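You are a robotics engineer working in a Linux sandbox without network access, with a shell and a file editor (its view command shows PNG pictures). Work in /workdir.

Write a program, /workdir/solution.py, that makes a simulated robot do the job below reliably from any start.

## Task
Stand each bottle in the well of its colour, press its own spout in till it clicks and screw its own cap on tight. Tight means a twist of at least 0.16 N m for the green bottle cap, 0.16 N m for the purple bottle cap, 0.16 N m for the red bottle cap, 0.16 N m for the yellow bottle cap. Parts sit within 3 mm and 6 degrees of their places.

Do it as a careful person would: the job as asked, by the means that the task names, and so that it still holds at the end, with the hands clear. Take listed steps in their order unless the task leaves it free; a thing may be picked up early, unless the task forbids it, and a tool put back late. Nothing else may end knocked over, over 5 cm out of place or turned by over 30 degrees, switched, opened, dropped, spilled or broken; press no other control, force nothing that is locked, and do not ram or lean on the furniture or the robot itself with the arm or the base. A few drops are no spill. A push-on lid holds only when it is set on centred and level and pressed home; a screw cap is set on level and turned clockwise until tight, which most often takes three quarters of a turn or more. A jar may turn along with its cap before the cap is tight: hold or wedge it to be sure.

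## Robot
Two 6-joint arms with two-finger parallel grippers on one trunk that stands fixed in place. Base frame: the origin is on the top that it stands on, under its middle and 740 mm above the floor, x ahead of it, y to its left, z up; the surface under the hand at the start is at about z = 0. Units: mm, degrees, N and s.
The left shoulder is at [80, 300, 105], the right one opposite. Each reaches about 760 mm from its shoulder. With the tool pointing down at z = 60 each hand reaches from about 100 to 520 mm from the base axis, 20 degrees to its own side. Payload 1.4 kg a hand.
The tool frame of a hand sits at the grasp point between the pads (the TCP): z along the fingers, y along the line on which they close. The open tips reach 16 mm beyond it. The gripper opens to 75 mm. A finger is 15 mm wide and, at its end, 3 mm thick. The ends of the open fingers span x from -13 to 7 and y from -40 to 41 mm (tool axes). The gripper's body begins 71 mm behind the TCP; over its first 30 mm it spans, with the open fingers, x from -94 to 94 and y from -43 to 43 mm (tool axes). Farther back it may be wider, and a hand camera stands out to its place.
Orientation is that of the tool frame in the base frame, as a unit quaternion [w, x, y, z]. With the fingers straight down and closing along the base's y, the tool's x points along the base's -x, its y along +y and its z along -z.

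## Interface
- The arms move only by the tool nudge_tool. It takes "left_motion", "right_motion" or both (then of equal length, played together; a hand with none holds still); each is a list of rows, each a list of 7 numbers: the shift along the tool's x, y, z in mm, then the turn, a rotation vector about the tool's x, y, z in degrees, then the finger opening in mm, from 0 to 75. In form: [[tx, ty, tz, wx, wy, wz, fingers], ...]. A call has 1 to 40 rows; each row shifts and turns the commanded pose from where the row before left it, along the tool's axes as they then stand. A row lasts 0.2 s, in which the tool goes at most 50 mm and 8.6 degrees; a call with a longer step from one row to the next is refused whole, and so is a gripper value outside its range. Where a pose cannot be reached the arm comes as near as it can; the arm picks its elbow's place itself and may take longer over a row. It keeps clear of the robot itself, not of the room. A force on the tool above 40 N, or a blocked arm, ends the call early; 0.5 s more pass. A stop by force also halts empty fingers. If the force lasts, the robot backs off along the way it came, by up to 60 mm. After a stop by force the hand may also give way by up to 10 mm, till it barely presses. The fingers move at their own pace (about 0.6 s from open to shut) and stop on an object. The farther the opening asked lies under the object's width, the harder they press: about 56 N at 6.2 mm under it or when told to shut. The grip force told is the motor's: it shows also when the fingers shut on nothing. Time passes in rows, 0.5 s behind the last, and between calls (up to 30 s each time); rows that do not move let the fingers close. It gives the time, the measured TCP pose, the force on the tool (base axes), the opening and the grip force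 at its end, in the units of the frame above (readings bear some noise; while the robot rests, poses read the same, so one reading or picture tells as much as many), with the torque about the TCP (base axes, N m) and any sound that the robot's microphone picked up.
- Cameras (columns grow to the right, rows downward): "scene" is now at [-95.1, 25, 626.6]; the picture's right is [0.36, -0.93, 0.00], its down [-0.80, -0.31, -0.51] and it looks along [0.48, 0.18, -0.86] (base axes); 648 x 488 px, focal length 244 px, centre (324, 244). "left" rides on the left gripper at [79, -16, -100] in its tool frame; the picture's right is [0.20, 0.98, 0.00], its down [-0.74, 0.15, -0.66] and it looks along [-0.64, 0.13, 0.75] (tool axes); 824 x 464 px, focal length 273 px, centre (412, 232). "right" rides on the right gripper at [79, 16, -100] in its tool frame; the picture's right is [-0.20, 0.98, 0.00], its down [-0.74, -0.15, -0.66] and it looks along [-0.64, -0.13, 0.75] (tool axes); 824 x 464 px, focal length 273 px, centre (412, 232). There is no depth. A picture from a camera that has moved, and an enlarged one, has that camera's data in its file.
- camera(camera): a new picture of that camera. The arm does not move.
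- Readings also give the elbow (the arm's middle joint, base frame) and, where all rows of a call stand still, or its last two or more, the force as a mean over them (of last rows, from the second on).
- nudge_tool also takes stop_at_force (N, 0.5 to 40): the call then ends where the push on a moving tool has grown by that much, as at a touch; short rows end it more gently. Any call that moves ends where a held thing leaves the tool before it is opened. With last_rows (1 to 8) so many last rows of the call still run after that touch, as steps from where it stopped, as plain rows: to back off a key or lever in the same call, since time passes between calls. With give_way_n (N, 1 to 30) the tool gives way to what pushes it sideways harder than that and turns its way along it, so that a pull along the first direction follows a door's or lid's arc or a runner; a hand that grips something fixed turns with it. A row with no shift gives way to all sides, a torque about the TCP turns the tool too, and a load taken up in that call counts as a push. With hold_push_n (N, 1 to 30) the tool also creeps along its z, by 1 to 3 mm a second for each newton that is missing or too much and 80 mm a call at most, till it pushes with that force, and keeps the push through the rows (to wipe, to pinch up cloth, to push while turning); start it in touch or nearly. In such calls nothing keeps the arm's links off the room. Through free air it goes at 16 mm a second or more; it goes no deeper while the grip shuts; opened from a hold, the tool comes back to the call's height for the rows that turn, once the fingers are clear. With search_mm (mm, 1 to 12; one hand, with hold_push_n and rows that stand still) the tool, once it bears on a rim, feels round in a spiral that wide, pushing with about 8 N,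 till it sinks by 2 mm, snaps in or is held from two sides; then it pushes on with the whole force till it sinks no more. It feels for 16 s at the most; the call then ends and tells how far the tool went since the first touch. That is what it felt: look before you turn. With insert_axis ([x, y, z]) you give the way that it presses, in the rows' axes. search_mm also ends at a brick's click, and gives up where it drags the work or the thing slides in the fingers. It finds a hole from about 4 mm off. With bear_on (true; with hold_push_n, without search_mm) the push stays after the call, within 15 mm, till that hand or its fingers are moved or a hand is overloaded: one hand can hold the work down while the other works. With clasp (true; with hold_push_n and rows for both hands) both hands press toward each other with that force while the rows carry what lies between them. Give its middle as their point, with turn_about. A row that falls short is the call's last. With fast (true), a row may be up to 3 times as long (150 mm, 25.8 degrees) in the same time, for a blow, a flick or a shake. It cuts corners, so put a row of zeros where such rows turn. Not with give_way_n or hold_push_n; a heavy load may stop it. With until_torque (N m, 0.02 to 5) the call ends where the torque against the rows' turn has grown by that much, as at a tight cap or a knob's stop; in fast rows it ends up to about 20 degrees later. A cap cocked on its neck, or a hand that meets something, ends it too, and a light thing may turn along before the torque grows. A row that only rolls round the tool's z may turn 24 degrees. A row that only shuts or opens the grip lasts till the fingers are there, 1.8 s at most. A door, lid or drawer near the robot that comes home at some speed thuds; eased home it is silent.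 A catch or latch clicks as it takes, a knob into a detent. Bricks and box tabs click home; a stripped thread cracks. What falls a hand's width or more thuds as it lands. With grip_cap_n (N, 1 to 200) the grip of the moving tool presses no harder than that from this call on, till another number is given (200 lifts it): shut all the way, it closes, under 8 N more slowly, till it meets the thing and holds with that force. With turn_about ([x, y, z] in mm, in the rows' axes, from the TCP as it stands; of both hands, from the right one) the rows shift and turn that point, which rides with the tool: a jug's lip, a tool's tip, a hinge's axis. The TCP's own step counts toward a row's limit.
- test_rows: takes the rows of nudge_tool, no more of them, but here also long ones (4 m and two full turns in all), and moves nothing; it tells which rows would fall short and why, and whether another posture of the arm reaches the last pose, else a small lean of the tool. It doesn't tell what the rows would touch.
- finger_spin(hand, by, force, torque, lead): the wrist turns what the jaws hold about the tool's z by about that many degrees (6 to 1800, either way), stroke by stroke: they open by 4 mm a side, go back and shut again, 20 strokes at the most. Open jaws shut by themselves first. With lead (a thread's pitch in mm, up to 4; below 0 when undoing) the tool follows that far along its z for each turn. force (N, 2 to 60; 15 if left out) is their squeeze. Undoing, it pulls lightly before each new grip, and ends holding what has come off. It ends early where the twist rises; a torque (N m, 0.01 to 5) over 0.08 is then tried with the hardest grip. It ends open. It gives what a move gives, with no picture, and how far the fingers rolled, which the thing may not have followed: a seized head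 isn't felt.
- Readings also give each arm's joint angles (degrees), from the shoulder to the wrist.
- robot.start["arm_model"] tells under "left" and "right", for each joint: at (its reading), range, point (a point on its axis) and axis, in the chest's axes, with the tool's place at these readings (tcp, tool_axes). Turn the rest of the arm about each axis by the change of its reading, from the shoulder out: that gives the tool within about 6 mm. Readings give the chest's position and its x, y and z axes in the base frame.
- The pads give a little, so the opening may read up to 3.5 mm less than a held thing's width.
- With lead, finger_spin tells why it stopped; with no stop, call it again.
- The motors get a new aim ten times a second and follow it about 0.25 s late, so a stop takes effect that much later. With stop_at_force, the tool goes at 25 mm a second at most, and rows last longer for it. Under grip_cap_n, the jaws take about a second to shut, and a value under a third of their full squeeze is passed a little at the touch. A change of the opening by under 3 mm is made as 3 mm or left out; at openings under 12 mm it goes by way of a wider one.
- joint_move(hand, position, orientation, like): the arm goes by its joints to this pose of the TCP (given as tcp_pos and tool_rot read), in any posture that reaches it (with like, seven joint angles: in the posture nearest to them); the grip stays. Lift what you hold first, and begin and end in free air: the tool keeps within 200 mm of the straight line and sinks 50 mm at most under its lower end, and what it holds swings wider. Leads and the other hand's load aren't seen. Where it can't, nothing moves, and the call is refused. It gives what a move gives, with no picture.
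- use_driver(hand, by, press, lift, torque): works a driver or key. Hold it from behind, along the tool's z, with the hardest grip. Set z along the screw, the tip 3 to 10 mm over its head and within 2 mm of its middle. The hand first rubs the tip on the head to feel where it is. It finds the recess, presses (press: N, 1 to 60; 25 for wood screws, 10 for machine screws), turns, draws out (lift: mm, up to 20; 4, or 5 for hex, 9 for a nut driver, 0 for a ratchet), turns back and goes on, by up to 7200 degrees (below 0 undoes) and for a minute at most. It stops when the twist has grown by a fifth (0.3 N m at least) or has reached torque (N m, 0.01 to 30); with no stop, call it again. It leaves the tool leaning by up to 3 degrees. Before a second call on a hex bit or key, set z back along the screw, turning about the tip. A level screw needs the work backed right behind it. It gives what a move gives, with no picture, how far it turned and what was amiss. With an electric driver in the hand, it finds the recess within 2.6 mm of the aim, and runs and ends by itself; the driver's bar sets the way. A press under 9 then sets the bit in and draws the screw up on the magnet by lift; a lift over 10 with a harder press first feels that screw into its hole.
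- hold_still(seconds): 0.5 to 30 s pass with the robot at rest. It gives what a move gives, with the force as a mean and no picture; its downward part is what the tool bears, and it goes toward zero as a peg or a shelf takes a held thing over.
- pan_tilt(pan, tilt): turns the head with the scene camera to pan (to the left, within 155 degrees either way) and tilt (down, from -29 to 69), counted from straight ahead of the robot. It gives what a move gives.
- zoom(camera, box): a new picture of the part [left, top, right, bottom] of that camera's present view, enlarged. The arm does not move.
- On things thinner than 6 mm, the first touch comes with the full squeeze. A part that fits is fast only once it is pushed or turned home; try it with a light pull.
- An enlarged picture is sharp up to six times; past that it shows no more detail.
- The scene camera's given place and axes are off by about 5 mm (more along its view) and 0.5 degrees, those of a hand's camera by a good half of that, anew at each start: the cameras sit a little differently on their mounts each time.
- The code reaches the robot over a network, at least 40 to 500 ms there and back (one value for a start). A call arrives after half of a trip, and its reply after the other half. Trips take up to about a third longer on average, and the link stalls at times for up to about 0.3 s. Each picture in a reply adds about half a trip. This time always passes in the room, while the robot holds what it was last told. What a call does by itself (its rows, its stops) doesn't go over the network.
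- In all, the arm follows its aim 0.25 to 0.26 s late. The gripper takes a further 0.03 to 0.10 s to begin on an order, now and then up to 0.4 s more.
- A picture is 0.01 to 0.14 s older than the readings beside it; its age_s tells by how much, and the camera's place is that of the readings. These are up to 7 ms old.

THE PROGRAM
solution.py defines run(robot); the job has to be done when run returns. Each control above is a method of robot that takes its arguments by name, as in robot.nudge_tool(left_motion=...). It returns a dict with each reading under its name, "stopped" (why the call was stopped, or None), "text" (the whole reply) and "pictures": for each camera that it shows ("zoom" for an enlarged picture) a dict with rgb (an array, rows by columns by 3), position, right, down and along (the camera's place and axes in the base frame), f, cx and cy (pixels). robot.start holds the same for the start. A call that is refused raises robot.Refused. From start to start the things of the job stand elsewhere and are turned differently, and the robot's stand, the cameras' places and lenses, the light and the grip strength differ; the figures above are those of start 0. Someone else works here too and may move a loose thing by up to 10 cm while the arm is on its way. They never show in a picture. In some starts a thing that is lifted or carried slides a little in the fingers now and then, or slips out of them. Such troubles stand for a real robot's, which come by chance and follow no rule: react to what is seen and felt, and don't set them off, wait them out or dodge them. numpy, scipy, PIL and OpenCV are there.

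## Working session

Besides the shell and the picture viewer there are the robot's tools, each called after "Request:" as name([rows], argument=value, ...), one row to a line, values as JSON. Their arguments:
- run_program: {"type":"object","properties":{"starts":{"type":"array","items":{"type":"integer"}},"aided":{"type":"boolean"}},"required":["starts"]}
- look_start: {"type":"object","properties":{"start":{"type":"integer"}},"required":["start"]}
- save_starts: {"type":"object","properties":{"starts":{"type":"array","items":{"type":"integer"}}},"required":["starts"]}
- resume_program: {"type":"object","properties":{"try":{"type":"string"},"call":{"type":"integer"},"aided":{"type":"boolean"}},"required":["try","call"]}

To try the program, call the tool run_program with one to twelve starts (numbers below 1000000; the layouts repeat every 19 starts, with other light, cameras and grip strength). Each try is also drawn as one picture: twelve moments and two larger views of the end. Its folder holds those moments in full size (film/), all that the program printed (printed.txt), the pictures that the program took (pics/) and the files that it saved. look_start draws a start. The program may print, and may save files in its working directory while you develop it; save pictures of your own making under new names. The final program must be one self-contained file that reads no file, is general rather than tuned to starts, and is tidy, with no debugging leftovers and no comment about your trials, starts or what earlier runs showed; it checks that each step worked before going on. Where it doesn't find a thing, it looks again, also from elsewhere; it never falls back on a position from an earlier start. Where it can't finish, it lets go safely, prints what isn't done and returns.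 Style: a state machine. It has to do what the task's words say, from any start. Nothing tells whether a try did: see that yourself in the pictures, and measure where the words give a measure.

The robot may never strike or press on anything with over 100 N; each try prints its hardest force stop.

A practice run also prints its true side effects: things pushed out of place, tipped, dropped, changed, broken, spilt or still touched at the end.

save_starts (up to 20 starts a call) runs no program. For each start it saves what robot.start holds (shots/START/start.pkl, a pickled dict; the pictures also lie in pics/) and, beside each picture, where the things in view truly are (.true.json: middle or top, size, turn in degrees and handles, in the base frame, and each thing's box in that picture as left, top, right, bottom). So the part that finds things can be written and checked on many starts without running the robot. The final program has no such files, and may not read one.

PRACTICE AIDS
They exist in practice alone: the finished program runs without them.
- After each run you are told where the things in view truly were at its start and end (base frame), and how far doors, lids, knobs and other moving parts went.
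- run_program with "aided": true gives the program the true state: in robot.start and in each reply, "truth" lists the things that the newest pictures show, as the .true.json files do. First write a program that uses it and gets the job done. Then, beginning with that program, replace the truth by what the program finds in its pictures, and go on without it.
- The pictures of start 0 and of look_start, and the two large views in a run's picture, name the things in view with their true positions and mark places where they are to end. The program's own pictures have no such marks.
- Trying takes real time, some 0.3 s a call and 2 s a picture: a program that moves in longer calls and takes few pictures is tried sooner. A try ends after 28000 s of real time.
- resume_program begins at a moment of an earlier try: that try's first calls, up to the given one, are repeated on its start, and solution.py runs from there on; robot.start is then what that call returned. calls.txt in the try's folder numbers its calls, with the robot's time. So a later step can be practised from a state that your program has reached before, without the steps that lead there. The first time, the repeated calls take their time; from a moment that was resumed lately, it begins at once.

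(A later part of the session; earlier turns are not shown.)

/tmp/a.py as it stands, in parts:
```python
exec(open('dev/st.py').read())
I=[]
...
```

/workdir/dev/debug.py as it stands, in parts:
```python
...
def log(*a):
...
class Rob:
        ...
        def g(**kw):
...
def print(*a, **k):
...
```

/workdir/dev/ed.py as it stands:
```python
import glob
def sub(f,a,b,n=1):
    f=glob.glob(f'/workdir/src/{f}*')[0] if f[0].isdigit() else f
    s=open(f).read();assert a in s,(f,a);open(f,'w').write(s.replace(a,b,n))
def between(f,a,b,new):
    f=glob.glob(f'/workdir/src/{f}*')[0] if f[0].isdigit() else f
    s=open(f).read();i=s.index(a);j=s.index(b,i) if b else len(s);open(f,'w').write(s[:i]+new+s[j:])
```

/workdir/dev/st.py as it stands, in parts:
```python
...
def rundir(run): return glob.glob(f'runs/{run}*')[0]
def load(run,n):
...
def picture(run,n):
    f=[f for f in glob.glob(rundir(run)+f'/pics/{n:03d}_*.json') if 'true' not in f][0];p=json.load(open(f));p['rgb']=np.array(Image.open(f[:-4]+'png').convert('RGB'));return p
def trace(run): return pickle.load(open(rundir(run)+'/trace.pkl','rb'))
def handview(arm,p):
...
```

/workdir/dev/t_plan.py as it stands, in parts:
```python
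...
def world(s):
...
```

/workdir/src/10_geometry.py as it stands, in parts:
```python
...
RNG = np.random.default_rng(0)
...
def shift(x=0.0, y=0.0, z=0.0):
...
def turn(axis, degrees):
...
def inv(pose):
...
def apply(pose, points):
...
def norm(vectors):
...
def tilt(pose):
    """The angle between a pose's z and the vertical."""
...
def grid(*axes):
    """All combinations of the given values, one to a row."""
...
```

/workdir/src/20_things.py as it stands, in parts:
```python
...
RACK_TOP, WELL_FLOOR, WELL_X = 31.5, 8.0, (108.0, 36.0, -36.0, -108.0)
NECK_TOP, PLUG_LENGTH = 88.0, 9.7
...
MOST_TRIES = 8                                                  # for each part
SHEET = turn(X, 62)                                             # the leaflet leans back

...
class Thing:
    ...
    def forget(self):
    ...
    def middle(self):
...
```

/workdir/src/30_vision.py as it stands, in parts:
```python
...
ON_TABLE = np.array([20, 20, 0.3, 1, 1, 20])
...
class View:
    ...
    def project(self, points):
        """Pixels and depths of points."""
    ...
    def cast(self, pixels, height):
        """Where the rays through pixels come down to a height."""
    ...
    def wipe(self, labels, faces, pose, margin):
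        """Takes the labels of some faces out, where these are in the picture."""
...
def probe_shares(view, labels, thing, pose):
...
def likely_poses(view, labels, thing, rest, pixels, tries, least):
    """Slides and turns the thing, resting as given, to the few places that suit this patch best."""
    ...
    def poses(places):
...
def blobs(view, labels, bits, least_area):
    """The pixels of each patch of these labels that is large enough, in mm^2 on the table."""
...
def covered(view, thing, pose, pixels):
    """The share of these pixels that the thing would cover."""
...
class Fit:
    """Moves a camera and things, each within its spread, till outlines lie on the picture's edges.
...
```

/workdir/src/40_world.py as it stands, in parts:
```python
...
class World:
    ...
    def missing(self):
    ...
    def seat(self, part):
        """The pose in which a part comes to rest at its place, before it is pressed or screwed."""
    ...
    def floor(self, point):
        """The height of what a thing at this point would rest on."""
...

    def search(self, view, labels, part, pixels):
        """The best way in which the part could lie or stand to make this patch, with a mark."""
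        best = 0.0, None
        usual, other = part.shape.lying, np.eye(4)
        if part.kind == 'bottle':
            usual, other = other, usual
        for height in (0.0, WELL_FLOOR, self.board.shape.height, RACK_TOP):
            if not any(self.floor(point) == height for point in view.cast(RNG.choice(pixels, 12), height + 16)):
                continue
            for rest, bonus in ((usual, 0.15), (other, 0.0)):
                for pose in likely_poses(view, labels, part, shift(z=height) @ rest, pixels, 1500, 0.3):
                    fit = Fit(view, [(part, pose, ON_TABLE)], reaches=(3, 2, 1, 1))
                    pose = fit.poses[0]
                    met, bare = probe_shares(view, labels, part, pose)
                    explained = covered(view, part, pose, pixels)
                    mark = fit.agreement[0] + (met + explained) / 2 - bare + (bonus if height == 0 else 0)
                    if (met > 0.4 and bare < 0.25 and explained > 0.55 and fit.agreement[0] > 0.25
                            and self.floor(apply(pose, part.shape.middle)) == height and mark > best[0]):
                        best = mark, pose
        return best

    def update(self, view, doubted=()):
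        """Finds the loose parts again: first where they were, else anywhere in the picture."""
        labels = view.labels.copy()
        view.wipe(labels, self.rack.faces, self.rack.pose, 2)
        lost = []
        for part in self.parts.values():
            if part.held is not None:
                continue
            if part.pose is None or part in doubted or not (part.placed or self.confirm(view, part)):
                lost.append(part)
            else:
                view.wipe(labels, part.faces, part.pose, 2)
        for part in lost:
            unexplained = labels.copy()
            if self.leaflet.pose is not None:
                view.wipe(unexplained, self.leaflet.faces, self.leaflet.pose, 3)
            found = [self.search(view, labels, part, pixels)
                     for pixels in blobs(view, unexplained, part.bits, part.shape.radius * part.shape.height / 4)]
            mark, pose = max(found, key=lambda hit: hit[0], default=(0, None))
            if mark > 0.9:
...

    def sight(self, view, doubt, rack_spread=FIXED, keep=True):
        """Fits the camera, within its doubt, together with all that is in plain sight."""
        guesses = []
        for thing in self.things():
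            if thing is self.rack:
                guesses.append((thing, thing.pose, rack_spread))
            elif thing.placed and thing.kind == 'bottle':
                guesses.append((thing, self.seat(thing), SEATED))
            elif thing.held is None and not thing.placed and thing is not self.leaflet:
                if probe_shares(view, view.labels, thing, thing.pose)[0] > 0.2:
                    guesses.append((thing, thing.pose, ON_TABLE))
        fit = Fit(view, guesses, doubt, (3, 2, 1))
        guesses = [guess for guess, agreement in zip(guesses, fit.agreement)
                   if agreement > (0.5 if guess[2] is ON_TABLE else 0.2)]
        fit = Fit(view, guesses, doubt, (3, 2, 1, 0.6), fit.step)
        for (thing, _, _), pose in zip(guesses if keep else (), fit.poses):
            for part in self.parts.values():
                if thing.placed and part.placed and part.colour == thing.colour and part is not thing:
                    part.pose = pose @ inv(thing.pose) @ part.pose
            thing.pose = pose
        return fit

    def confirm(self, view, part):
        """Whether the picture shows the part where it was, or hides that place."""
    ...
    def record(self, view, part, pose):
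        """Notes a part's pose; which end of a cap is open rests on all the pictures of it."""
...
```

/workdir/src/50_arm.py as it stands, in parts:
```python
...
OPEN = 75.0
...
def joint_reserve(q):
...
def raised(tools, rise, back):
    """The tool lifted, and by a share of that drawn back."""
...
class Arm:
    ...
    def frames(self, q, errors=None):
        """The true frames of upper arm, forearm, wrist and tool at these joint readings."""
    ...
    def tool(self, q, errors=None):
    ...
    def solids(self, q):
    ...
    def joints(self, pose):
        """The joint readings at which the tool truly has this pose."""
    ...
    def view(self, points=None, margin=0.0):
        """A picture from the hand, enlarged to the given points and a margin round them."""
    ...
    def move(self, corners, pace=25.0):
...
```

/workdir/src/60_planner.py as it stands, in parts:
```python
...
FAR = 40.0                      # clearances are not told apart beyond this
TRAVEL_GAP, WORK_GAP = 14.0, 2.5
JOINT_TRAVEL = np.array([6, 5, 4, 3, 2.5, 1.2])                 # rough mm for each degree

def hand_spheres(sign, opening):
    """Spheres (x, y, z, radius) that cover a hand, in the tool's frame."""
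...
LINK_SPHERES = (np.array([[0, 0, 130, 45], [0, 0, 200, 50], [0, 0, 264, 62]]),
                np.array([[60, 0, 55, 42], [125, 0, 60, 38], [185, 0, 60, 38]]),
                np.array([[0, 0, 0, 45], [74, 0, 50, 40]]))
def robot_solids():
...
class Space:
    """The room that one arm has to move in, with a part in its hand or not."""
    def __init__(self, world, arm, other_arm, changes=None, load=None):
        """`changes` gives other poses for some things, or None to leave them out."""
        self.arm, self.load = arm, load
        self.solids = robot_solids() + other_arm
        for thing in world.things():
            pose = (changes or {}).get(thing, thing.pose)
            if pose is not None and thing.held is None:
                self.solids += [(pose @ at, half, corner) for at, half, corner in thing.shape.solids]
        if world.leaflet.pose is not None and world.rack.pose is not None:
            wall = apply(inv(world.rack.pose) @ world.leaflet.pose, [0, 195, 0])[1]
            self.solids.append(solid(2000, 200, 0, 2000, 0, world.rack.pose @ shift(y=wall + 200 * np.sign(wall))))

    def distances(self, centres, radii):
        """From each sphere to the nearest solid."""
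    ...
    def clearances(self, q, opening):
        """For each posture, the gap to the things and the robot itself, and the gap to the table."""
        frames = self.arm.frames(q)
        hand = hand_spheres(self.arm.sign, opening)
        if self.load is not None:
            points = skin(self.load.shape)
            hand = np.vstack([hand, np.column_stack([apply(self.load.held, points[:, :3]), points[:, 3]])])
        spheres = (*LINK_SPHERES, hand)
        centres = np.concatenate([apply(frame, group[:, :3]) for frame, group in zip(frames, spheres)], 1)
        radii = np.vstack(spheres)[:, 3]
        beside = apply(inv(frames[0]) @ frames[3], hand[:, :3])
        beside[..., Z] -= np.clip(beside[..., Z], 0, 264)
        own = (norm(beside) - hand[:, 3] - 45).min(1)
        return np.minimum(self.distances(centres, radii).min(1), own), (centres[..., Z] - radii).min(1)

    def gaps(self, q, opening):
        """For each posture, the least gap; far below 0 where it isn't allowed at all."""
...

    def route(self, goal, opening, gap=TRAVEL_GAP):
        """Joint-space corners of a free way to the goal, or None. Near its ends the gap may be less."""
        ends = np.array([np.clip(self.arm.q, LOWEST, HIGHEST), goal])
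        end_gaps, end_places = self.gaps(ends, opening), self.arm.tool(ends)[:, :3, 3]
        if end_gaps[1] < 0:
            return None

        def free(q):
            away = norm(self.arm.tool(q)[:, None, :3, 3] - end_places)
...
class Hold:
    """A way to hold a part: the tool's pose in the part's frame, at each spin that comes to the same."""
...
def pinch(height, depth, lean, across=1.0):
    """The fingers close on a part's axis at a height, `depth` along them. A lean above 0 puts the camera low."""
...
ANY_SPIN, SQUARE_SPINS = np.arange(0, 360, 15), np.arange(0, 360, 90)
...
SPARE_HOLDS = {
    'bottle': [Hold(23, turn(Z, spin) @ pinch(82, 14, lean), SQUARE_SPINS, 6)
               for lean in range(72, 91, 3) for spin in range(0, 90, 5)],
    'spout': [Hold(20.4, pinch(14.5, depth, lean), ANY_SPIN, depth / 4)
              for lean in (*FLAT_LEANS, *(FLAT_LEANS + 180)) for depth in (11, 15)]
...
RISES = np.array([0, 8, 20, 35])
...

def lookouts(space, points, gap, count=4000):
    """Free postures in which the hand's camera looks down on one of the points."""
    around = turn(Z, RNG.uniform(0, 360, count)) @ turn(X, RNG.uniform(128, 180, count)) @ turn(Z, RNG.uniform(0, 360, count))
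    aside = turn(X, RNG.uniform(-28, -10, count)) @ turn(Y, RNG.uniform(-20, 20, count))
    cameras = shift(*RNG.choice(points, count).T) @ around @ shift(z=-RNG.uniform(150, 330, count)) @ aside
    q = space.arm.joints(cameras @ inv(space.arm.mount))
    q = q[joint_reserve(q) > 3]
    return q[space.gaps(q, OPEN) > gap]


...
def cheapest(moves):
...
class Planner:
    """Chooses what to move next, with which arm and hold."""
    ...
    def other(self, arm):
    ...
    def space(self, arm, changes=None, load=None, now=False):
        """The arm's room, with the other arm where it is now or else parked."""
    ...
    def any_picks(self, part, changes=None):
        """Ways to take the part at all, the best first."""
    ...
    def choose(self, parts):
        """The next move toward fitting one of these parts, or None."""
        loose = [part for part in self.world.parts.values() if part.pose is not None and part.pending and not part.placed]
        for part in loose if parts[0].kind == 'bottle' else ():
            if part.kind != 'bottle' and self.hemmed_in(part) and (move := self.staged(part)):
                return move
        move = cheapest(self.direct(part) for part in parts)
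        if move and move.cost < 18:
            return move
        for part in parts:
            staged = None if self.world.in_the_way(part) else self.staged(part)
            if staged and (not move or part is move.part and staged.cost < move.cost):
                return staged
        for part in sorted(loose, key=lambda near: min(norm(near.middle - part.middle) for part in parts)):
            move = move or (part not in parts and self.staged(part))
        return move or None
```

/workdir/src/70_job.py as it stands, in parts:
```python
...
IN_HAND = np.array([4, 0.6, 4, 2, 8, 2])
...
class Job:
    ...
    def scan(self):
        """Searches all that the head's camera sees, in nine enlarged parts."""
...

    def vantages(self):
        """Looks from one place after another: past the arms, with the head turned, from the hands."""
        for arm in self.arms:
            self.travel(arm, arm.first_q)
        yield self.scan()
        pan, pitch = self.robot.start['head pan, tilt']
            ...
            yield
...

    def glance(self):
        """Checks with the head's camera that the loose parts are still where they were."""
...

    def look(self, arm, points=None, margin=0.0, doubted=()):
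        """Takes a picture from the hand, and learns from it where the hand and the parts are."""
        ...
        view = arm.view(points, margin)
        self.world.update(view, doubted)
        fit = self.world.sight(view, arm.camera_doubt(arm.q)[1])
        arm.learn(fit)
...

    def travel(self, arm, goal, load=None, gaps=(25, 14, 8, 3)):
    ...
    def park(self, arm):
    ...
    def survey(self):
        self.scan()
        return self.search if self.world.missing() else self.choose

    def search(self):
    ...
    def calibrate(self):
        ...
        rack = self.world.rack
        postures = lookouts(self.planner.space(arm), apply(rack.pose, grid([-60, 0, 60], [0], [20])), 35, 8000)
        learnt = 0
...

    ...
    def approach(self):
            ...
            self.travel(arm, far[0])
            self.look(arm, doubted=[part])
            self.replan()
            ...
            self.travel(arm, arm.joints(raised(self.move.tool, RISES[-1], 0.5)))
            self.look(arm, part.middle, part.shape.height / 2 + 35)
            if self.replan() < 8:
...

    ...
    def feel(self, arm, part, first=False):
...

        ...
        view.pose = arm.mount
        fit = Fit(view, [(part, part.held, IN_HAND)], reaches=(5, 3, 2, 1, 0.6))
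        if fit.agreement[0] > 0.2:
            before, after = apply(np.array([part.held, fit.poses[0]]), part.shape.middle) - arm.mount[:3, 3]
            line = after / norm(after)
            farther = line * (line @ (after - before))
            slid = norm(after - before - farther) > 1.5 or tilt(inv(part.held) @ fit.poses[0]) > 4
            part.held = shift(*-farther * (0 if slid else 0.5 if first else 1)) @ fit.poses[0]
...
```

View /workdir/v/m.png

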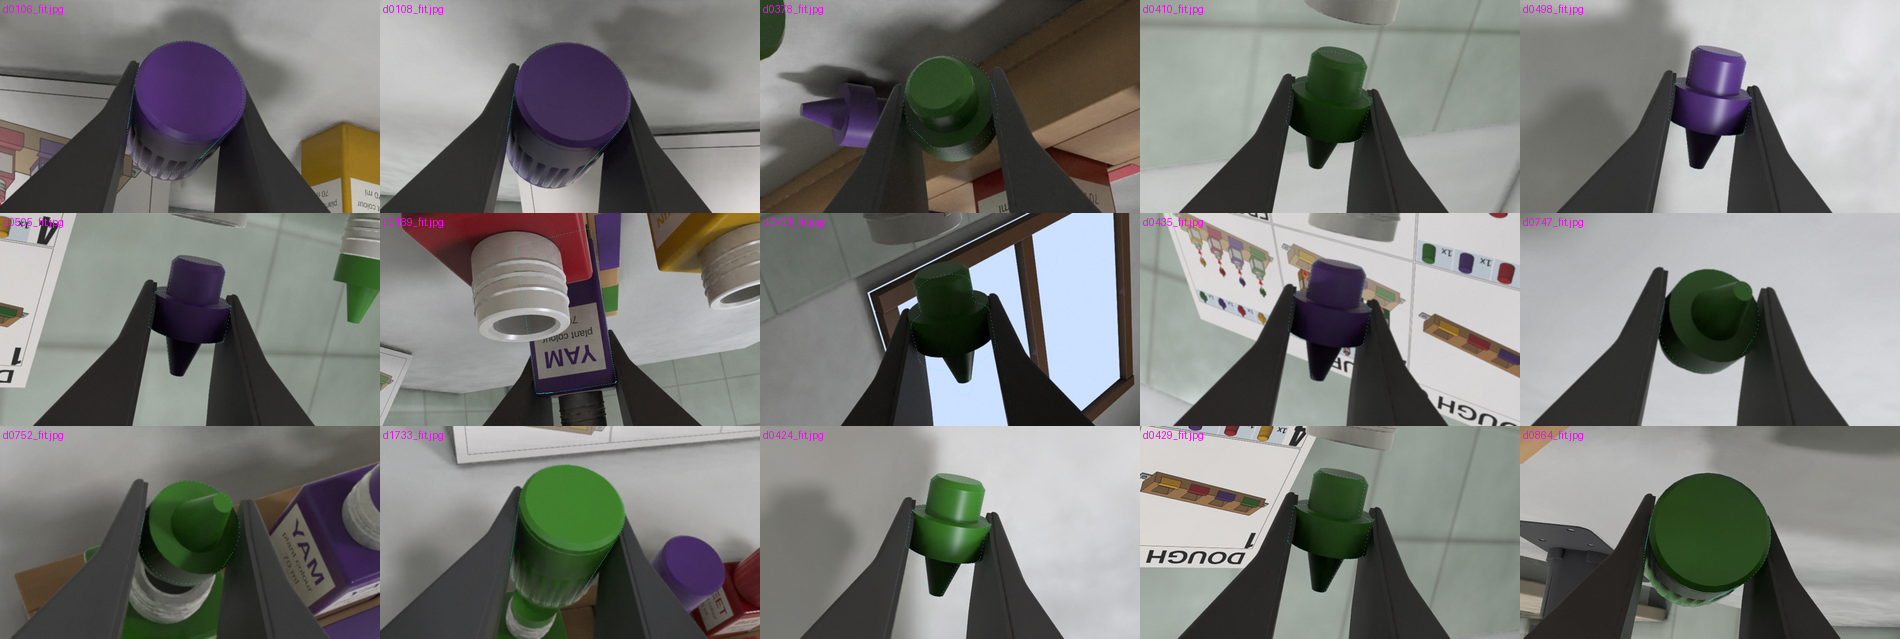

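```bash
cd /workdir; ls runs/023_start0/pics | grep json | sort -n | awk 'NR%6==0' | tr '\n' ' '; grep -E "^(40[5-9]|41[0-2]) " runs/023_start0/calls.txt; cat runs/023_start0/pics/4[01]*json | head -c 600; du -sh runs
```

```text
006_zoom.json 012_zoom.json 025_zoom.json 040_zoom.json 057_left.json 098_zoom.json 140_left.json 172_zoom.json 213_zoom.json 242_left.json 283_zoom.json 305_zoom.json 344_zoom.json 374_zoom.json 402_zoom.json 438_zoom.json 473_left.json 511_zoom.json 545_zoom.json 570_zoom.json 606_right.json 677_zoom.json 697_left.json 737_zoom.json 798_zoom.json 856_left.json 930_zoom.json 966_zoom.json 994_zoom.json 405 664.4 s nudge_tool
406 665.4 s nudge_tool
407 666.5 s nudge_tool
408 667.5 s nudge_tool
409 667.6 s camera
410 667.9 s zoom
411 669.3 s nudge_tool
412 670.3 s nudge_tool
{"position": [433.2, -71.4, 102.2], "right": [-0.996, -0.0211, 0.0869], "down": [0.0759, 0.314, 0.9464], "along": [-0.0472, 0.9492, -0.3111], "f": 679.7, "cx": 428.2, "cy": 421.2, "age_s": 0.099}1.3G	runs
```

```bash
cd /workdir; python - <<'EOF'
import sys;sys.path.insert(0,'dev')
from ed import *
sub('dev/st.py',"""    f=[f for f in glob.glob(rundir(run)+f'/pics/{n:03d}_*.json') if 'true' not in f][0];""","""    d=rundir(run);C=[int(l.split()[0]) for l in open(d+'/calls.txt') if l.split()[-1] in('camera','zoom')]
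    F=sorted((f for f in glob.glob(d+'/pics/*.json') if 'true' not in f and '/000_' not in f),key=lambda f:int(f.split('/')[-1].split('_')[0]))
    f=F[C.index(n)];""")
EOF
python /tmp/a.py
```

```text
[np.float64(0.2806387154510685)] 1081.6
[np.float64(0.3751304914816877)] 1121.1
[np.float64(0.12195012563821686)] 889.2
```

View /workdir/v/m.png

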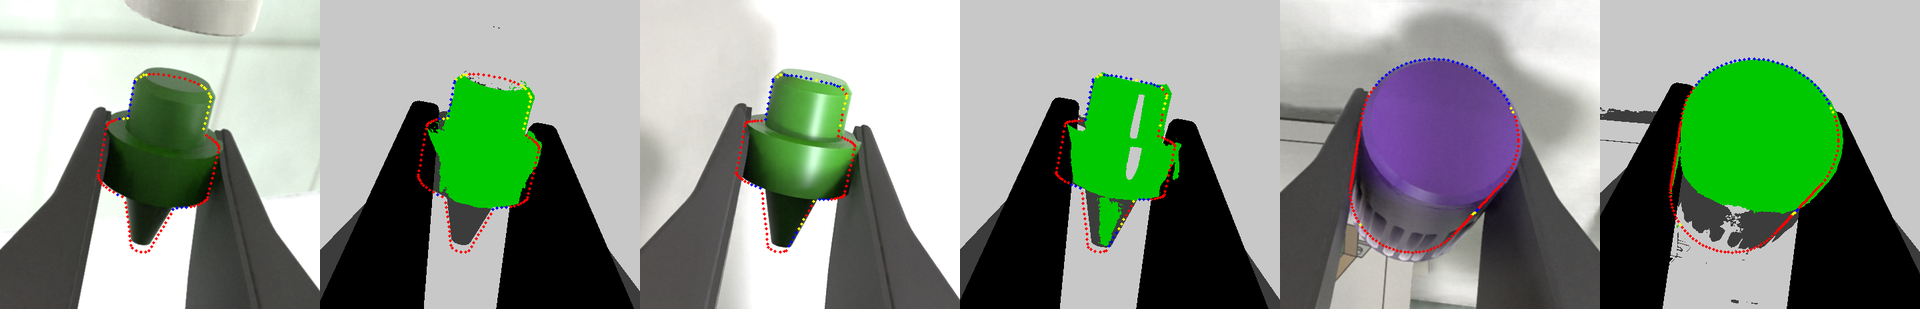

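Request:
save_starts(starts=[23,42,61,80,99])

```text
shots/23: start.pkl, pics/000_scene.true.json, pics/000_right.true.json, pics/000_left.true.json
shots/42: start.pkl, pics/000_scene.true.json, pics/000_right.true.json, pics/000_left.true.json
shots/61: start.pkl, pics/000_scene.true.json, pics/000_right.true.json, pics/000_left.true.json
shots/80: start.pkl, pics/000_scene.true.json, pics/000_right.true.json, pics/000_left.true.json
shots/99: start.pkl, pics/000_scene.true.json, pics/000_right.true.json, pics/000_left.true.json
```

```bash
cd /workdir; python - <<'EOF'
import json,pickle
for s in (4,23,42,61,80,99):
    T=json.load(open(f'shots/{s}/pics/000_scene.true.json'))
    T=T if isinstance(T,list) else T.get('things',T)
    st=pickle.load(open(f'shots/{s}/start.pkl','rb'))
    print(s,[(t['name'],t['centre'],t['yaw']) for t in T if t['name'] in('yellow bottle','red bottle','purple bottle','green bottle')],st['chest position'])
print(st['arm_model']['left'])
EOF
```

```text
4 [('green bottle', [294.0, 461.0, 44.0], 31.0), ('purple bottle', [659.0, 442.0, 44.0], -116.0), ('red bottle', [363.0, 351.0, 44.0], 180.0)] [0.2, 0.2, 104.9]
23 [('green bottle', [294.0, 461.0, 44.0], 31.0), ('purple bottle', [659.0, 442.0, 44.0], -116.0), ('red bottle', [363.0, 351.0, 44.0], 180.0)] [0.0, -0.1, 104.9]
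42 [('green bottle', [294.0, 461.0, 44.0], 31.0), ('purple bottle', [659.0, 442.0, 44.0], -116.0), ('red bottle', [363.0, 351.0, 44.0], 180.0)] [0.2, -0.0, 105.0]
61 [('green bottle', [294.0, 461.0, 44.0], 31.0), ('purple bottle', [659.0, 442.0, 44.0], -116.0), ('red bottle', [363.0, 351.0, 44.0], 180.0)] [0.0, -0.1, 105.0]
80 [('green bottle', [294.0, 461.0, 44.0], 31.0), ('purple bottle', [659.0, 442.0, 44.0], -116.0), ('red bottle', [363.0, 351.0, 44.0], 180.0)] [0.1, 0.0, 104.9]
99 [('green bottle', [294.0, 461.0, 44.0], 31.0), ('purple bottle', [659.0, 442.0, 44.0], -116.0), ('red bottle', [363.0, 351.0, 44.0], 180.0)] [-0.0, -0.0, 105.0]
{'at': [0.36, 25.75, 0.0, 75.94, 79.95, 89.85, 0.31], 'range': [[-148.0, 173.0], [-88.0, 118.0], [0.0, 0.0], [2.0, 175.0], [-88.0, 88.0], [2.0, 178.0], [-118.0, 118.0]], 'point': [[60.0, 300.0, -40.9], [80.0, 299.8, 0.0], [80.0, 299.8, 0.0], [194.7, 299.1, 237.8], [446.8, 297.5, 246.9], [484.1, 297.3, 171.8], [443.6, 297.5, 137.7]], 'axis': [[0.0, 0.0, -1.0], [0.0063, 1.0, 0.0], [0.0, 0.0, 0.0], [0.0063, 1.0, 0.0], [0.0063, 1.0, 0.0], [0.9996, -0.0063, -0.0288], [0.0288, 0.0024, 0.9996]], 'slides': [False, False, False, False, False, False, False], 'tcp': [395.9, 297.2, 8.0], 'tool_axes': [[-0.9996, 0.0009, 0.0288], [0.0008, 1.0, -0.0024], [-0.0288, -0.0024, -0.9996]]}
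```

```bash
cd /workdir; cat > /tmp/a.py <<'EOF'
exec(open('dev/st.py').read())
run='023_start16'
for n,key in ((219,0),(396,0),(403,0),(467,0),(470,0),(712,0),(715,0),(735,0),(738,0)):
    j=load(run,n+1 if n==219 else n);arm=j.arms[0];part=j.world.parts['spout','green']
    try: v=handview(arm,picture(run,n))
    except Exception as e: print(n,e);continue
    out=[]
    for px in blobs(v,v.labels,part.bits,80):
        if norm(v.cast(px[:1],12)[0]-(part.middle if n!=219 else [371,124,12]))>50: continue
        for rest in (part.shape.lying,np.eye(4)):
            best=None
            for pose in likely_poses(v,v.labels,part,rest,px,1500,.3):
                f=Fit(v,[(part,pose,ON_TABLE)],reaches=(3,2,1,1));p=f.poses[0];met,bare=probe_shares(v,v.labels,part,p);ex=covered(v,part,p,px)
                f2=Fit(v,[(part,p,np.array([20,20,2,2,2,20]))],reaches=(2,1,1))
                r=(round(f.agreement[0]+(met+ex)/2-bare,2),round(f.agreement[0],2),round(met,2),round(ex,2),round(bare,2),round(f2.agreement[0],2))
                best=max(best or r,r)
            out.append([float(x) for x in best or ()])
    print(n,f'{v.project(part.middle)[1]/v.f:.2f} mm/px lying/upright',out)
EOF
python /tmp/a.py
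```

```text
219 0.59 mm/px lying/upright [[1.17, 0.5, 0.78, 1.0, 0.22, 0.49], [1.96, 0.96, 1.0, 1.0, 0.0, 0.97]]
396 0.68 mm/px lying/upright [[1.84, 0.84, 1.0, 1.0, 0.0, 0.84], [1.97, 0.97, 1.0, 1.0, 0.0, 0.97]]
403 0.69 mm/px lying/upright [[1.89, 0.89, 1.0, 1.0, 0.0, 0.88], [1.99, 0.99, 1.0, 1.0, 0.0, 0.99]]
467 0.66 mm/px lying/upright [[1.87, 0.87, 1.0, 1.0, 0.0, 0.86], [1.98, 0.98, 1.0, 1.0, 0.0, 0.98]]
470 0.22 mm/px lying/upright [[0.82, 0.27, 0.72, 0.94, 0.28, 0.27], [1.91, 0.91, 1.0, 1.0, 0.0, 0.96]]
712 0.69 mm/px lying/upright [[1.43, 0.61, 0.86, 1.0, 0.11, 0.61], [1.6, 0.74, 0.89, 1.0, 0.08, 0.79]]
715 0.22 mm/px lying/upright [[1.43, 0.54, 0.89, 1.0, 0.06, 0.61], [1.3, 0.53, 0.81, 1.0, 0.14, 0.54]]
735 0.68 mm/px lying/upright [[1.86, 0.86, 1.0, 1.0, 0.0, 0.86], [1.18, 0.38, 0.89, 0.93, 0.11, 0.38]]
738 0.22 mm/px lying/upright [[1.97, 0.97, 1.0, 1.0, 0.0, 1.03], [1.15, 0.36, 0.86, 0.98, 0.14, 0.37]]
```

```bash
cd /workdir; cat > /tmp/a.py <<'EOF'
exec(open('dev/st.py').read())
for run,n,op in (('023_start3',472,75),('023_start16',656,44)):
    j=load(run,n);arm=j.arms[0];arm.errors*=0
    o=j.arms[1];o.errors*=0
    q=arm.q;print(q,arm.width);fr=arm.frames(q[None]);hand=hand_spheres(1,arm.width)
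    sph=(*LINK_SPHERES,hand);C=np.concatenate([apply(f,g[:,:3]) for f,g in zip(fr,sph)],1);R=np.vstack(sph)[:,3]
    sp=Space(World(),arm,[])
    for s in robot_solids()+o.solids(o.q):
        sp.solids=[s];d=sp.distances(C,R)[0]
        if d.min()<40: print('  ',s[0][:3,3],s[1],d.min().round(1),np.vstack(sph)[d.argmin()])
    beside=apply(inv(fr[0])@fr[3],hand[:,:3]);beside[...,Z]-=np.clip(beside[...,Z],0,264);print('  own',(norm(beside)-hand[:,3]-45).min())
d=pickle.load(open('data/m16.pkl','rb'));print({k:v['centre'] for k,v in d['truth'].items()})
EOF
python /tmp/a.py
```

```text
[-86.2  30.1 -24.4  70.8  -2.6  37.5] 75.0
   [  0.   0. 350.] (32, 32, 350.0) 10.9 [125.   0.  60.  38.]
   [ 65. 300.  70.] (60, 60, 70.0) 36.4 [  0.   0. 130.  45.]
   [  41.9 -270.8  255.5] (60, 60, 160.0) 4.7 [74.  0. 50. 40.]
   [  86.2 -342.3  402.3] (165, 45, 72.5) 11.6 [74.  0. 50. 40.]
  own 154.51623438167803
[-16.5 -23.5  55.   69.8  12.5  53.1] 52.0
   [ 60. 300.  11.] (42, 105, 11.0) 32.8 [  5.5 -27.5  14.6   1.5]
   [ 65. 300.  70.] (60, 60, 70.0) -4.5 [ -6. -39. -56.  13.]
  own -2.095474943303195
{'green bottle': [179.0, 579.0, 44.0], 'purple bottle': [386.0, 621.0, 44.0], 'red bottle': [353.0, 286.0, 44.0], 'yellow bottle': [366.0, 554.0, 44.0], 'green spout': [285.0, 249.0, 24.0], 'green bottle cap': [393.0, 381.0, 16.0], 'purple spout': [338.0, 3.0, 11.0], 'purple bottle cap': [303.0, 95.0, 16.0], 'red bottle cap': [462.0, -87.0, 16.0], 'yellow spout': [359.0, 218.0, 11.0], 'yellow bottle cap': [66.0, 121.0, 16.0], 'bottle leaflet': [570.0, 274.0, 133.0], 'spout board': [208.0, 40.0, 8.0]}
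```

```bash
cd /workdir; cp -r src dev/src_023; python - <<'EOF'
import sys;sys.path.insert(0,'dev')
from ed import *
sub('20',"SHEET = turn(X, 62) ","TABLE = np.array([680, 430])                                    # how far it runs from the rack's middle\nSHEET = turn(X, 62) ")
between('40','    def search(self, view','    def sight(self','''    def search(self, view, labels, part, pixels):
        """The best way in which the part could lie or stand to make this patch, with a mark.

        The coarser the picture, the more the usual way to rest and the last known one are favoured.
        """
        coarse = np.clip(view.project(view.cast(pixels[:1], 15)[0])[1] / view.f - 0.5, 0, 0.5)
        rests = (np.eye(4), part.shape.lying) if part.kind == 'bottle' else (part.shape.lying, np.eye(4))
        guesses = [] if part.pose is None else [(part.pose, 0.3 * coarse + 0.02)]
        for height in (0.0, WELL_FLOOR, self.board.shape.height, RACK_TOP):
            if any(self.floor(point) == height for point in view.cast(RNG.choice(pixels, 12), height + 16)):
                for rest, bonus in zip(rests, (0.3 * coarse * (height == 0), 0)):
                    poses = likely_poses(view, labels, part, shift(z=height) @ rest, pixels, 1500, 0.3)
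                    guesses += [(pose, bonus) for pose in poses if self.floor(apply(pose, part.shape.middle)) == height]
        best = 0.0, None
        for pose, bonus in guesses:
            fit = Fit(view, [(part, pose, ON_TABLE)], reaches=(3, 2, 1, 1))
            met, bare = probe_shares(view, labels, part, fit.poses[0])
            explained = covered(view, part, fit.poses[0], pixels)
            mark = fit.agreement[0] + (met + explained) / 2 - bare + bonus
            if met > 0.4 and bare < 0.25 and explained > 0.55 and fit.agreement[0] > 0.25 and mark > best[0]:
                best = mark, fit.poses[0]
        return best

    def could_be_at(self, part, point):
        on_table = (np.abs(apply(inv(self.rack.pose), point)[:2]) < TABLE).all()
        return on_table and (part.pose is None or norm(point - part.middle) < 160)

    def update(self, view, doubted=None):
        """Finds the loose parts again: first where they were, else round about.

        A doubted part is searched for afresh, and given up if its place is bare.
        """
        labels = view.labels.copy()
        view.wipe(labels, self.rack.faces, self.rack.pose, 2)
        lost = []
        for part in self.parts.values():
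            if part.pose is None or part is doubted or not (part.placed or self.confirm(view, part)):
                lost.append(part)
            else:
                view.wipe(labels, part.faces, part.pose, 2)
        for part in lost:
            unexplained = labels.copy()
            if self.leaflet.pose is not None:
                view.wipe(unexplained, self.leaflet.faces, self.leaflet.pose, 3)
            found = [self.search(view, labels, part, pixels)
                     for pixels in blobs(view, unexplained, part.bits, part.shape.radius * part.shape.height / 4)
                     if self.could_be_at(part, view.cast(pixels, part.shape.height / 2).mean(0))]
            mark, pose = max(found, key=lambda hit: hit[0], default=(0, None))
            if mark > 0.9:
                self.record(view, part, pose)
                view.wipe(labels, part.faces, pose, 2)
            elif part is doubted and part.pose is not None and not self.confirm(view, part):
                part.forget()

''')
sub('60',"self.solids = robot_solids() + other_arm\n","self.solids = [(at, np.add(half, OWN_GAP), corner + OWN_GAP) for at, half, corner in robot_solids() + other_arm]\n")
sub('60',"TRAVEL_GAP, WORK_GAP = 14.0, 2.5\n","OWN_GAP = 8.0                   # the robot keeps this far from itself\n")
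sub('60',"def route(self, goal, opening, gap=TRAVEL_GAP):","def route(self, goal, opening, gap):")
sub('60',"own = (norm(beside) - hand[:, 3] - 45).min(1)","own = (norm(beside) - hand[:, 3] - 45 - OWN_GAP).min(1)")
sub('60','''def lookouts(space, points, gap, count=4000):
    """Free postures in which the hand's camera looks down on one of the points."""''','''def lookouts(space, points, height, count):
    """Free postures, all above a height, in which the hand's camera looks down on one of the points."""''')
sub('60',"    return q[space.gaps(q, OPEN) > gap]","    return q[(np.transpose(space.clearances(q, OPEN)) > (35, height)).all(1)] if len(q) else q")
between('60',"    'bottle': [Hold(23, turn(Z, spin) @ pinch(82, 14","    'spout': [Hold(20.4, pinch(14.5","""    'bottle': [Hold(23, turn(Z, spin) @ pinch(height, 13.5, lean), SQUARE_SPINS, 6 + (height - 82) / 2)
               for height, leans in ((82, (70, 74, 78)), (85, (78, 80)), (88, (80, 81, 82)))
               for lean in leans for spin in range(0, 90, 6)],
""")
between('60',"        for part in sorted(loose, key=lambda near",None,'''        if move:
            return move
        places = np.array([part.middle for part in parts] + [self.world.seat(part)[:3, 3] for part in parts])
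        distances = {other: norm((places - other.middle)[:, :2]).min() for other in loose if other.tries < 3}
        blockers = [other for other in sorted(distances, key=distances.get) if distances[other] < 110]
        return next(filter(None, map(self.staged, blockers)), None)
''')
between('70','    def vantages(self)','    def glance','''    def lookouts(self, arm, points, count):
        """Postures to look from; they keep above any bottle that may stand there unseen."""
        unseen = any(thing.kind == 'bottle' for thing in self.world.missing())
        return lookouts(self.planner.space(arm), points, NECK_TOP + 15 if unseen else 35, count)

    def vantages(self):
        """Looks from one place after another: from the hands, past the arms, with the head turned."""
        for arm in self.planner.able:
            points = apply(self.world.rack.pose, grid([-420, -210, 0, 210, 420], [-190, 0, 190], [0]))
            nearer = points[points[:, Y] * arm.sign > -60]
            for point in sorted(nearer, key=lambda point: norm(point - arm.base[:3, 3])):
                postures = self.lookouts(arm, [point], 1500)
                if len(postures):
                    self.travel(arm, min(postures, key=lambda q: norm(q - arm.q)))
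                    yield self.look(arm)
            self.park(arm)
        for arm in self.arms:
            self.travel(arm, arm.first_q)
        yield self.scan()
        pan, pitch = self.robot.start['head pan, tilt']
        for arm, aside in zip(self.arms, (45, -45)):
            self.park(arm)
            self.robot.pan_tilt(pan=pan + aside, tilt=pitch)
            self.scan()
            self.robot.pan_tilt(pan=pan, tilt=pitch)
            yield

''')
sub('70',"def look(self, arm, points=None, margin=0.0, doubted=()):","def look(self, arm, points=None, margin=0.0, doubted=None):")
sub('70',"        self.world.update(view, doubted)\n","        if all(part.held is None for part in self.world.parts.values()):\n            self.world.update(view, doubted)\n")
sub('70',"doubted=[part]","doubted=part",9)
sub('70',"self.look(arm, part.middle, part.shape.height / 2 + 35)","self.look(arm, part.middle, part.shape.height / 2 + 35, doubted=part)")
sub('70',"return self.search if self.world.missing() else self.choose\n","return self.choose if all(thing.colour for thing in self.world.missing()) else self.search\n")
sub('70',"""            for part in parts:
                part.tries += 3
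""","""            for part in parts:
                part.tries += 2
                part.forget()
""")
sub('70',"postures = lookouts(self.planner.space(arm), apply(rack.pose, grid([-60, 0, 60], [0], [20])), 35, 8000)","postures = self.lookouts(arm, apply(rack.pose, grid([-60, 0, 60], [0], [20])), 8000)")
sub('70',"""        fit = Fit(view, [(part, part.held, IN_HAND)], reaches=(5, 3, 2, 1, 0.6))
""","""        fit = Fit(view, [(part, part.held, IN_HAND)], reaches=(5, 3, 2, 1, 0.6))
        if fit.agreement[0] < 0.35:
            swung = shift(z=8) @ turn(Y, np.arange(-100, 101, 20)) @ shift(z=-8) @ part.held
            fits = [Fit(view, [(part, pose, IN_HAND)], reaches=(10, 7, 5, 3, 2, 1, 0.6)) for pose in swung]
            fit = max([fit, *fits], key=lambda each: each.agreement[0] + 0.2 * (each is fit))
""")
EOF
cat > /tmp/a.py <<'EOF'
exec(open('dev/st.py').read())
import re
for f in sorted(glob.glob('runs/023*/log.txt')):
  for l in open(f):
    m=re.search(r'^\[(\d+)\].*\] \w+ (\w+):(\d\.\d+)\[',l)
    if m and float(m[3])<0.36:
        run,n=f.split('/')[1],int(m[1])
        j=load(run,n+1)
        if not j.move or j.move.part.held is None: continue
        arm,part=j.move.arm,j.move.part
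        v=handview(arm,picture(run,n));v.pose=arm.mount
        fit=Fit(v,[(part,part.held,IN_HAND)],reaches=(5,3,2,1,.6))
        swung = shift(z=8) @ turn(Y, np.arange(-100, 101, 20)) @ shift(z=-8) @ part.held
        t0=time.time();fits = [Fit(v, [(part, pose, IN_HAND)], reaches=(10, 7, 5, 3, 2, 1, 0.6)) for pose in swung]
        print(run,n,part.name,round(fit.agreement[0],2),[f'{g.agreement[0]:.2f}@{tilt(inv(part.held)@g.poses[0]):.0f}' for g in sorted(fits,key=lambda g:-g.agreement[0])[:4]],round(time.time()-t0,1))
EOF
python /tmp/a.py
```

```text
023_start0 106 purple cap 0.12 ['0.58@28', '0.50@17', '0.44@17', '0.38@31'] 0.1
023_start0 108 purple cap 0.27 ['0.57@28', '0.48@21', '0.35@34', '0.34@105'] 0.1
023_start0 378 green spout 0.61 ['0.66@18', '0.64@13', '0.50@32', '0.33@9'] 0.2
023_start0 410 green spout 0.28 ['0.40@62', '0.36@101', '0.32@90', '0.31@77'] 0.2
023_start0 465 purple spout 0.16 ['0.34@60', '0.29@61', '0.28@90', '0.28@76'] 0.2
023_start0 467 purple spout 0.2 ['0.37@37', '0.34@91', '0.34@61', '0.28@89'] 0.1
023_start0 505 purple spout 0.35 ['0.54@78', '0.41@101', '0.39@9', '0.38@97'] 0.2
023_start1 189 purple bottle 0.22 ['0.42@51', '0.41@51', '0.35@93', '0.33@77'] 0.2
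023_start1 401 green spout 0.26 ['0.35@81', '0.30@61', '0.29@105', '0.29@19'] 0.2
023_start16 490 green spout 0.2 ['0.56@94', '0.54@90', '0.54@88', '0.46@77'] 0.2
023_start16 494 green spout 0.14 ['0.61@89', '0.59@78', '0.59@101', '0.53@57'] 0.2
023_start16 516 green spout 0.14 ['0.69@75', '0.59@89', '0.58@101', '0.53@57'] 0.2
023_start16 542 green spout 0.15 ['0.71@75', '0.59@89', '0.57@101', '0.54@57'] 0.2
023_start16 567 green spout 0.16 ['0.69@75', '0.65@104', '0.56@89', '0.49@66'] 0.2
023_start16 752 green spout 0.33 ['0.53@23', '0.51@32', '0.32@1', '0.32@53'] 0.2
```

```bash
cd /workdir; python - <<'EOF'
import sys;sys.path.insert(0,'dev')
from ed import *
between('70',"        if fit.agreement[0] < 0.35:","        if fit.agreement[0] > 0.2:","")
EOF
cat > /tmp/a.py <<'EOF'
exec(open('dev/t_plan.py').read().split("if __name__")[0])
for s in range(19):
    w,arms=world(s)
    for a in arms: a.calibrated=True
    P=Planner(w,arms);out=[]
    for p in w.parts.values():
        t0=time.time();m=cheapest(P.any_picks(p))
        if not m or m.cost>8: out.append(f'{p.name} {p.middle[:2].round()} '+(f'{m.cost:.1f} w{m.hold.width} pitch{tilt(m.tool)-90:.0f} roll{np.degrees(np.arcsin(m.tool[2,1])):.0f}' if m else 'NONE')+f' {time.time()-t0:.0f}s')
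    print(s,out)
EOF
python /tmp/a.py
```

```text
0 []
1 ['yellow spout [335.  66.] 10.0 w10 pitch60 roll0 4s']
2 []
3 ['green spout [349. 149.] 9.5 w32 pitch45 roll0 1s']
4 ['yellow bottle [812. 481.] NONE 0s']
5 []
6 []
7 []
8 []
9 []
10 []
11 []
12 []
13 []
14 ['green cap [ 766. -284.] 10.9 w44 pitch35 roll0 0s']
15 ['yellow spout [393. 191.] 10.7 w32 pitch45 roll-0 1s']
16 ['green spout [285. 249.] 9.3 w10 pitch75 roll0 3s']
17 []
18 []
```

```bash
cd /workdir; cat > /tmp/a.py <<'EOF'
exec(open('dev/t_plan.py').read().split("if __name__")[0])
w,arms=world(4)
a=arms[0];a.calibrated=True;P=Planner(w,arms);p=w.parts['bottle','yellow'];sp=P.space(a,{p:None})
print(p.middle,np.degrees(np.arctan2(p.pose[1,0],p.pose[0,0])))
az=np.degrees(np.arctan2(p.middle[1]-300,p.middle[0]-60))
for h in (82,85,88,90):
  for d in (12,13.5,15):
    row=[]
    for lean in range(74,87,1):
        best=None
        for sp_ in (az,az+180):
            T=shift(*p.middle[:2])@turn(Z,sp_)@pinch(h,d,lean)
            q=a.joints(raised(T,RISES,.5))
            if np.isfinite(q[0]).all(): 
                g,t=sp.clearances(q[:1],30);best=f'{lean}:{joint_reserve(q).min():.0f}/{g[0]:.0f}/{t[0]:.1f}'
        if best: row.append(best)
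    print(h,d,row)
EOF
python /tmp/a.py
```

```text
[812. 481.  44.] 74.0
82 12 ['81:3/-9/-2.8', '82:8/-8/-5.2', '83:11/-8/-7.5', '84:13/-7/-9.8', '85:15/-6/-12.1', '86:17/-5/-14.3']
82 13.5 ['80:1/-11/-0.2', '81:7/-11/-2.6', '82:10/-10/-5.0', '83:13/-9/-7.3', '84:15/-8/-9.7', '85:17/-7/-12.0', '86:19/-6/-14.2']
82 15 ['79:-4/-13/2.5', '80:5/-13/0.1', '81:9/-12/-2.4', '82:12/-11/-4.8', '83:15/-10/-7.2', '84:17/-9/-9.5', '85:19/-8/-11.8', '86:20/-7/-14.1']
85 12 ['81:2/-9/0.2', '82:7/-8/-2.2', '83:10/-8/-4.5', '84:13/-7/-6.8', '85:15/-6/-9.1', '86:17/-5/-11.3']
85 13.5 ['80:-1/-11/2.8', '81:6/-11/0.4', '82:10/-10/-2.0', '83:12/-9/-4.3', '84:15/-8/-6.7', '85:17/-7/-9.0', '86:18/-6/-11.2']
85 15 ['80:4/-13/3.1', '81:9/-12/0.6', '82:12/-11/-1.8', '83:14/-10/-4.2', '84:17/-9/-6.5', '85:18/-8/-8.8', '86:20/-7/-11.1']
88 12 ['81:0/-9/3.2', '82:6/-8/0.8', '83:10/-8/-1.5', '84:12/-7/-3.8', '85:15/-6/-6.1', '86:17/-5/-8.3']
88 13.5 ['81:5/-11/3.4', '82:9/-10/1.0', '83:12/-9/-1.3', '84:14/-8/-3.7', '85:16/-7/-6.0', '86:18/-6/-8.2']
88 15 ['80:3/-13/6.1', '81:8/-12/3.6', '82:11/-11/1.2', '83:14/-10/-1.2', '84:16/-9/-3.5', '85:18/-8/-5.8', '86:20/-7/-8.1']
90 12 ['81:-1/-9/5.2', '82:5/-8/2.8', '83:9/-8/0.5', '84:12/-7/-1.8', '85:14/-6/-4.1', '86:16/-5/-6.3']
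90 13.5 ['81:4/-11/5.4', '82:9/-10/3.0', '83:12/-9/0.7', '84:14/-8/-1.7', '85:16/-7/-4.0', '86:18/-6/-6.2']
90 15 ['80:2/-13/8.1', '81:7/-12/5.6', '82:11/-11/3.2', '83:14/-10/0.8', '84:16/-9/-1.5', '85:18/-8/-3.8', '86:20/-7/-6.1']
```

```bash
cd /workdir; df -h . | tail -1; python build.py
```

```text
/dev/vda        252G  3.0G   79G   4% /
```

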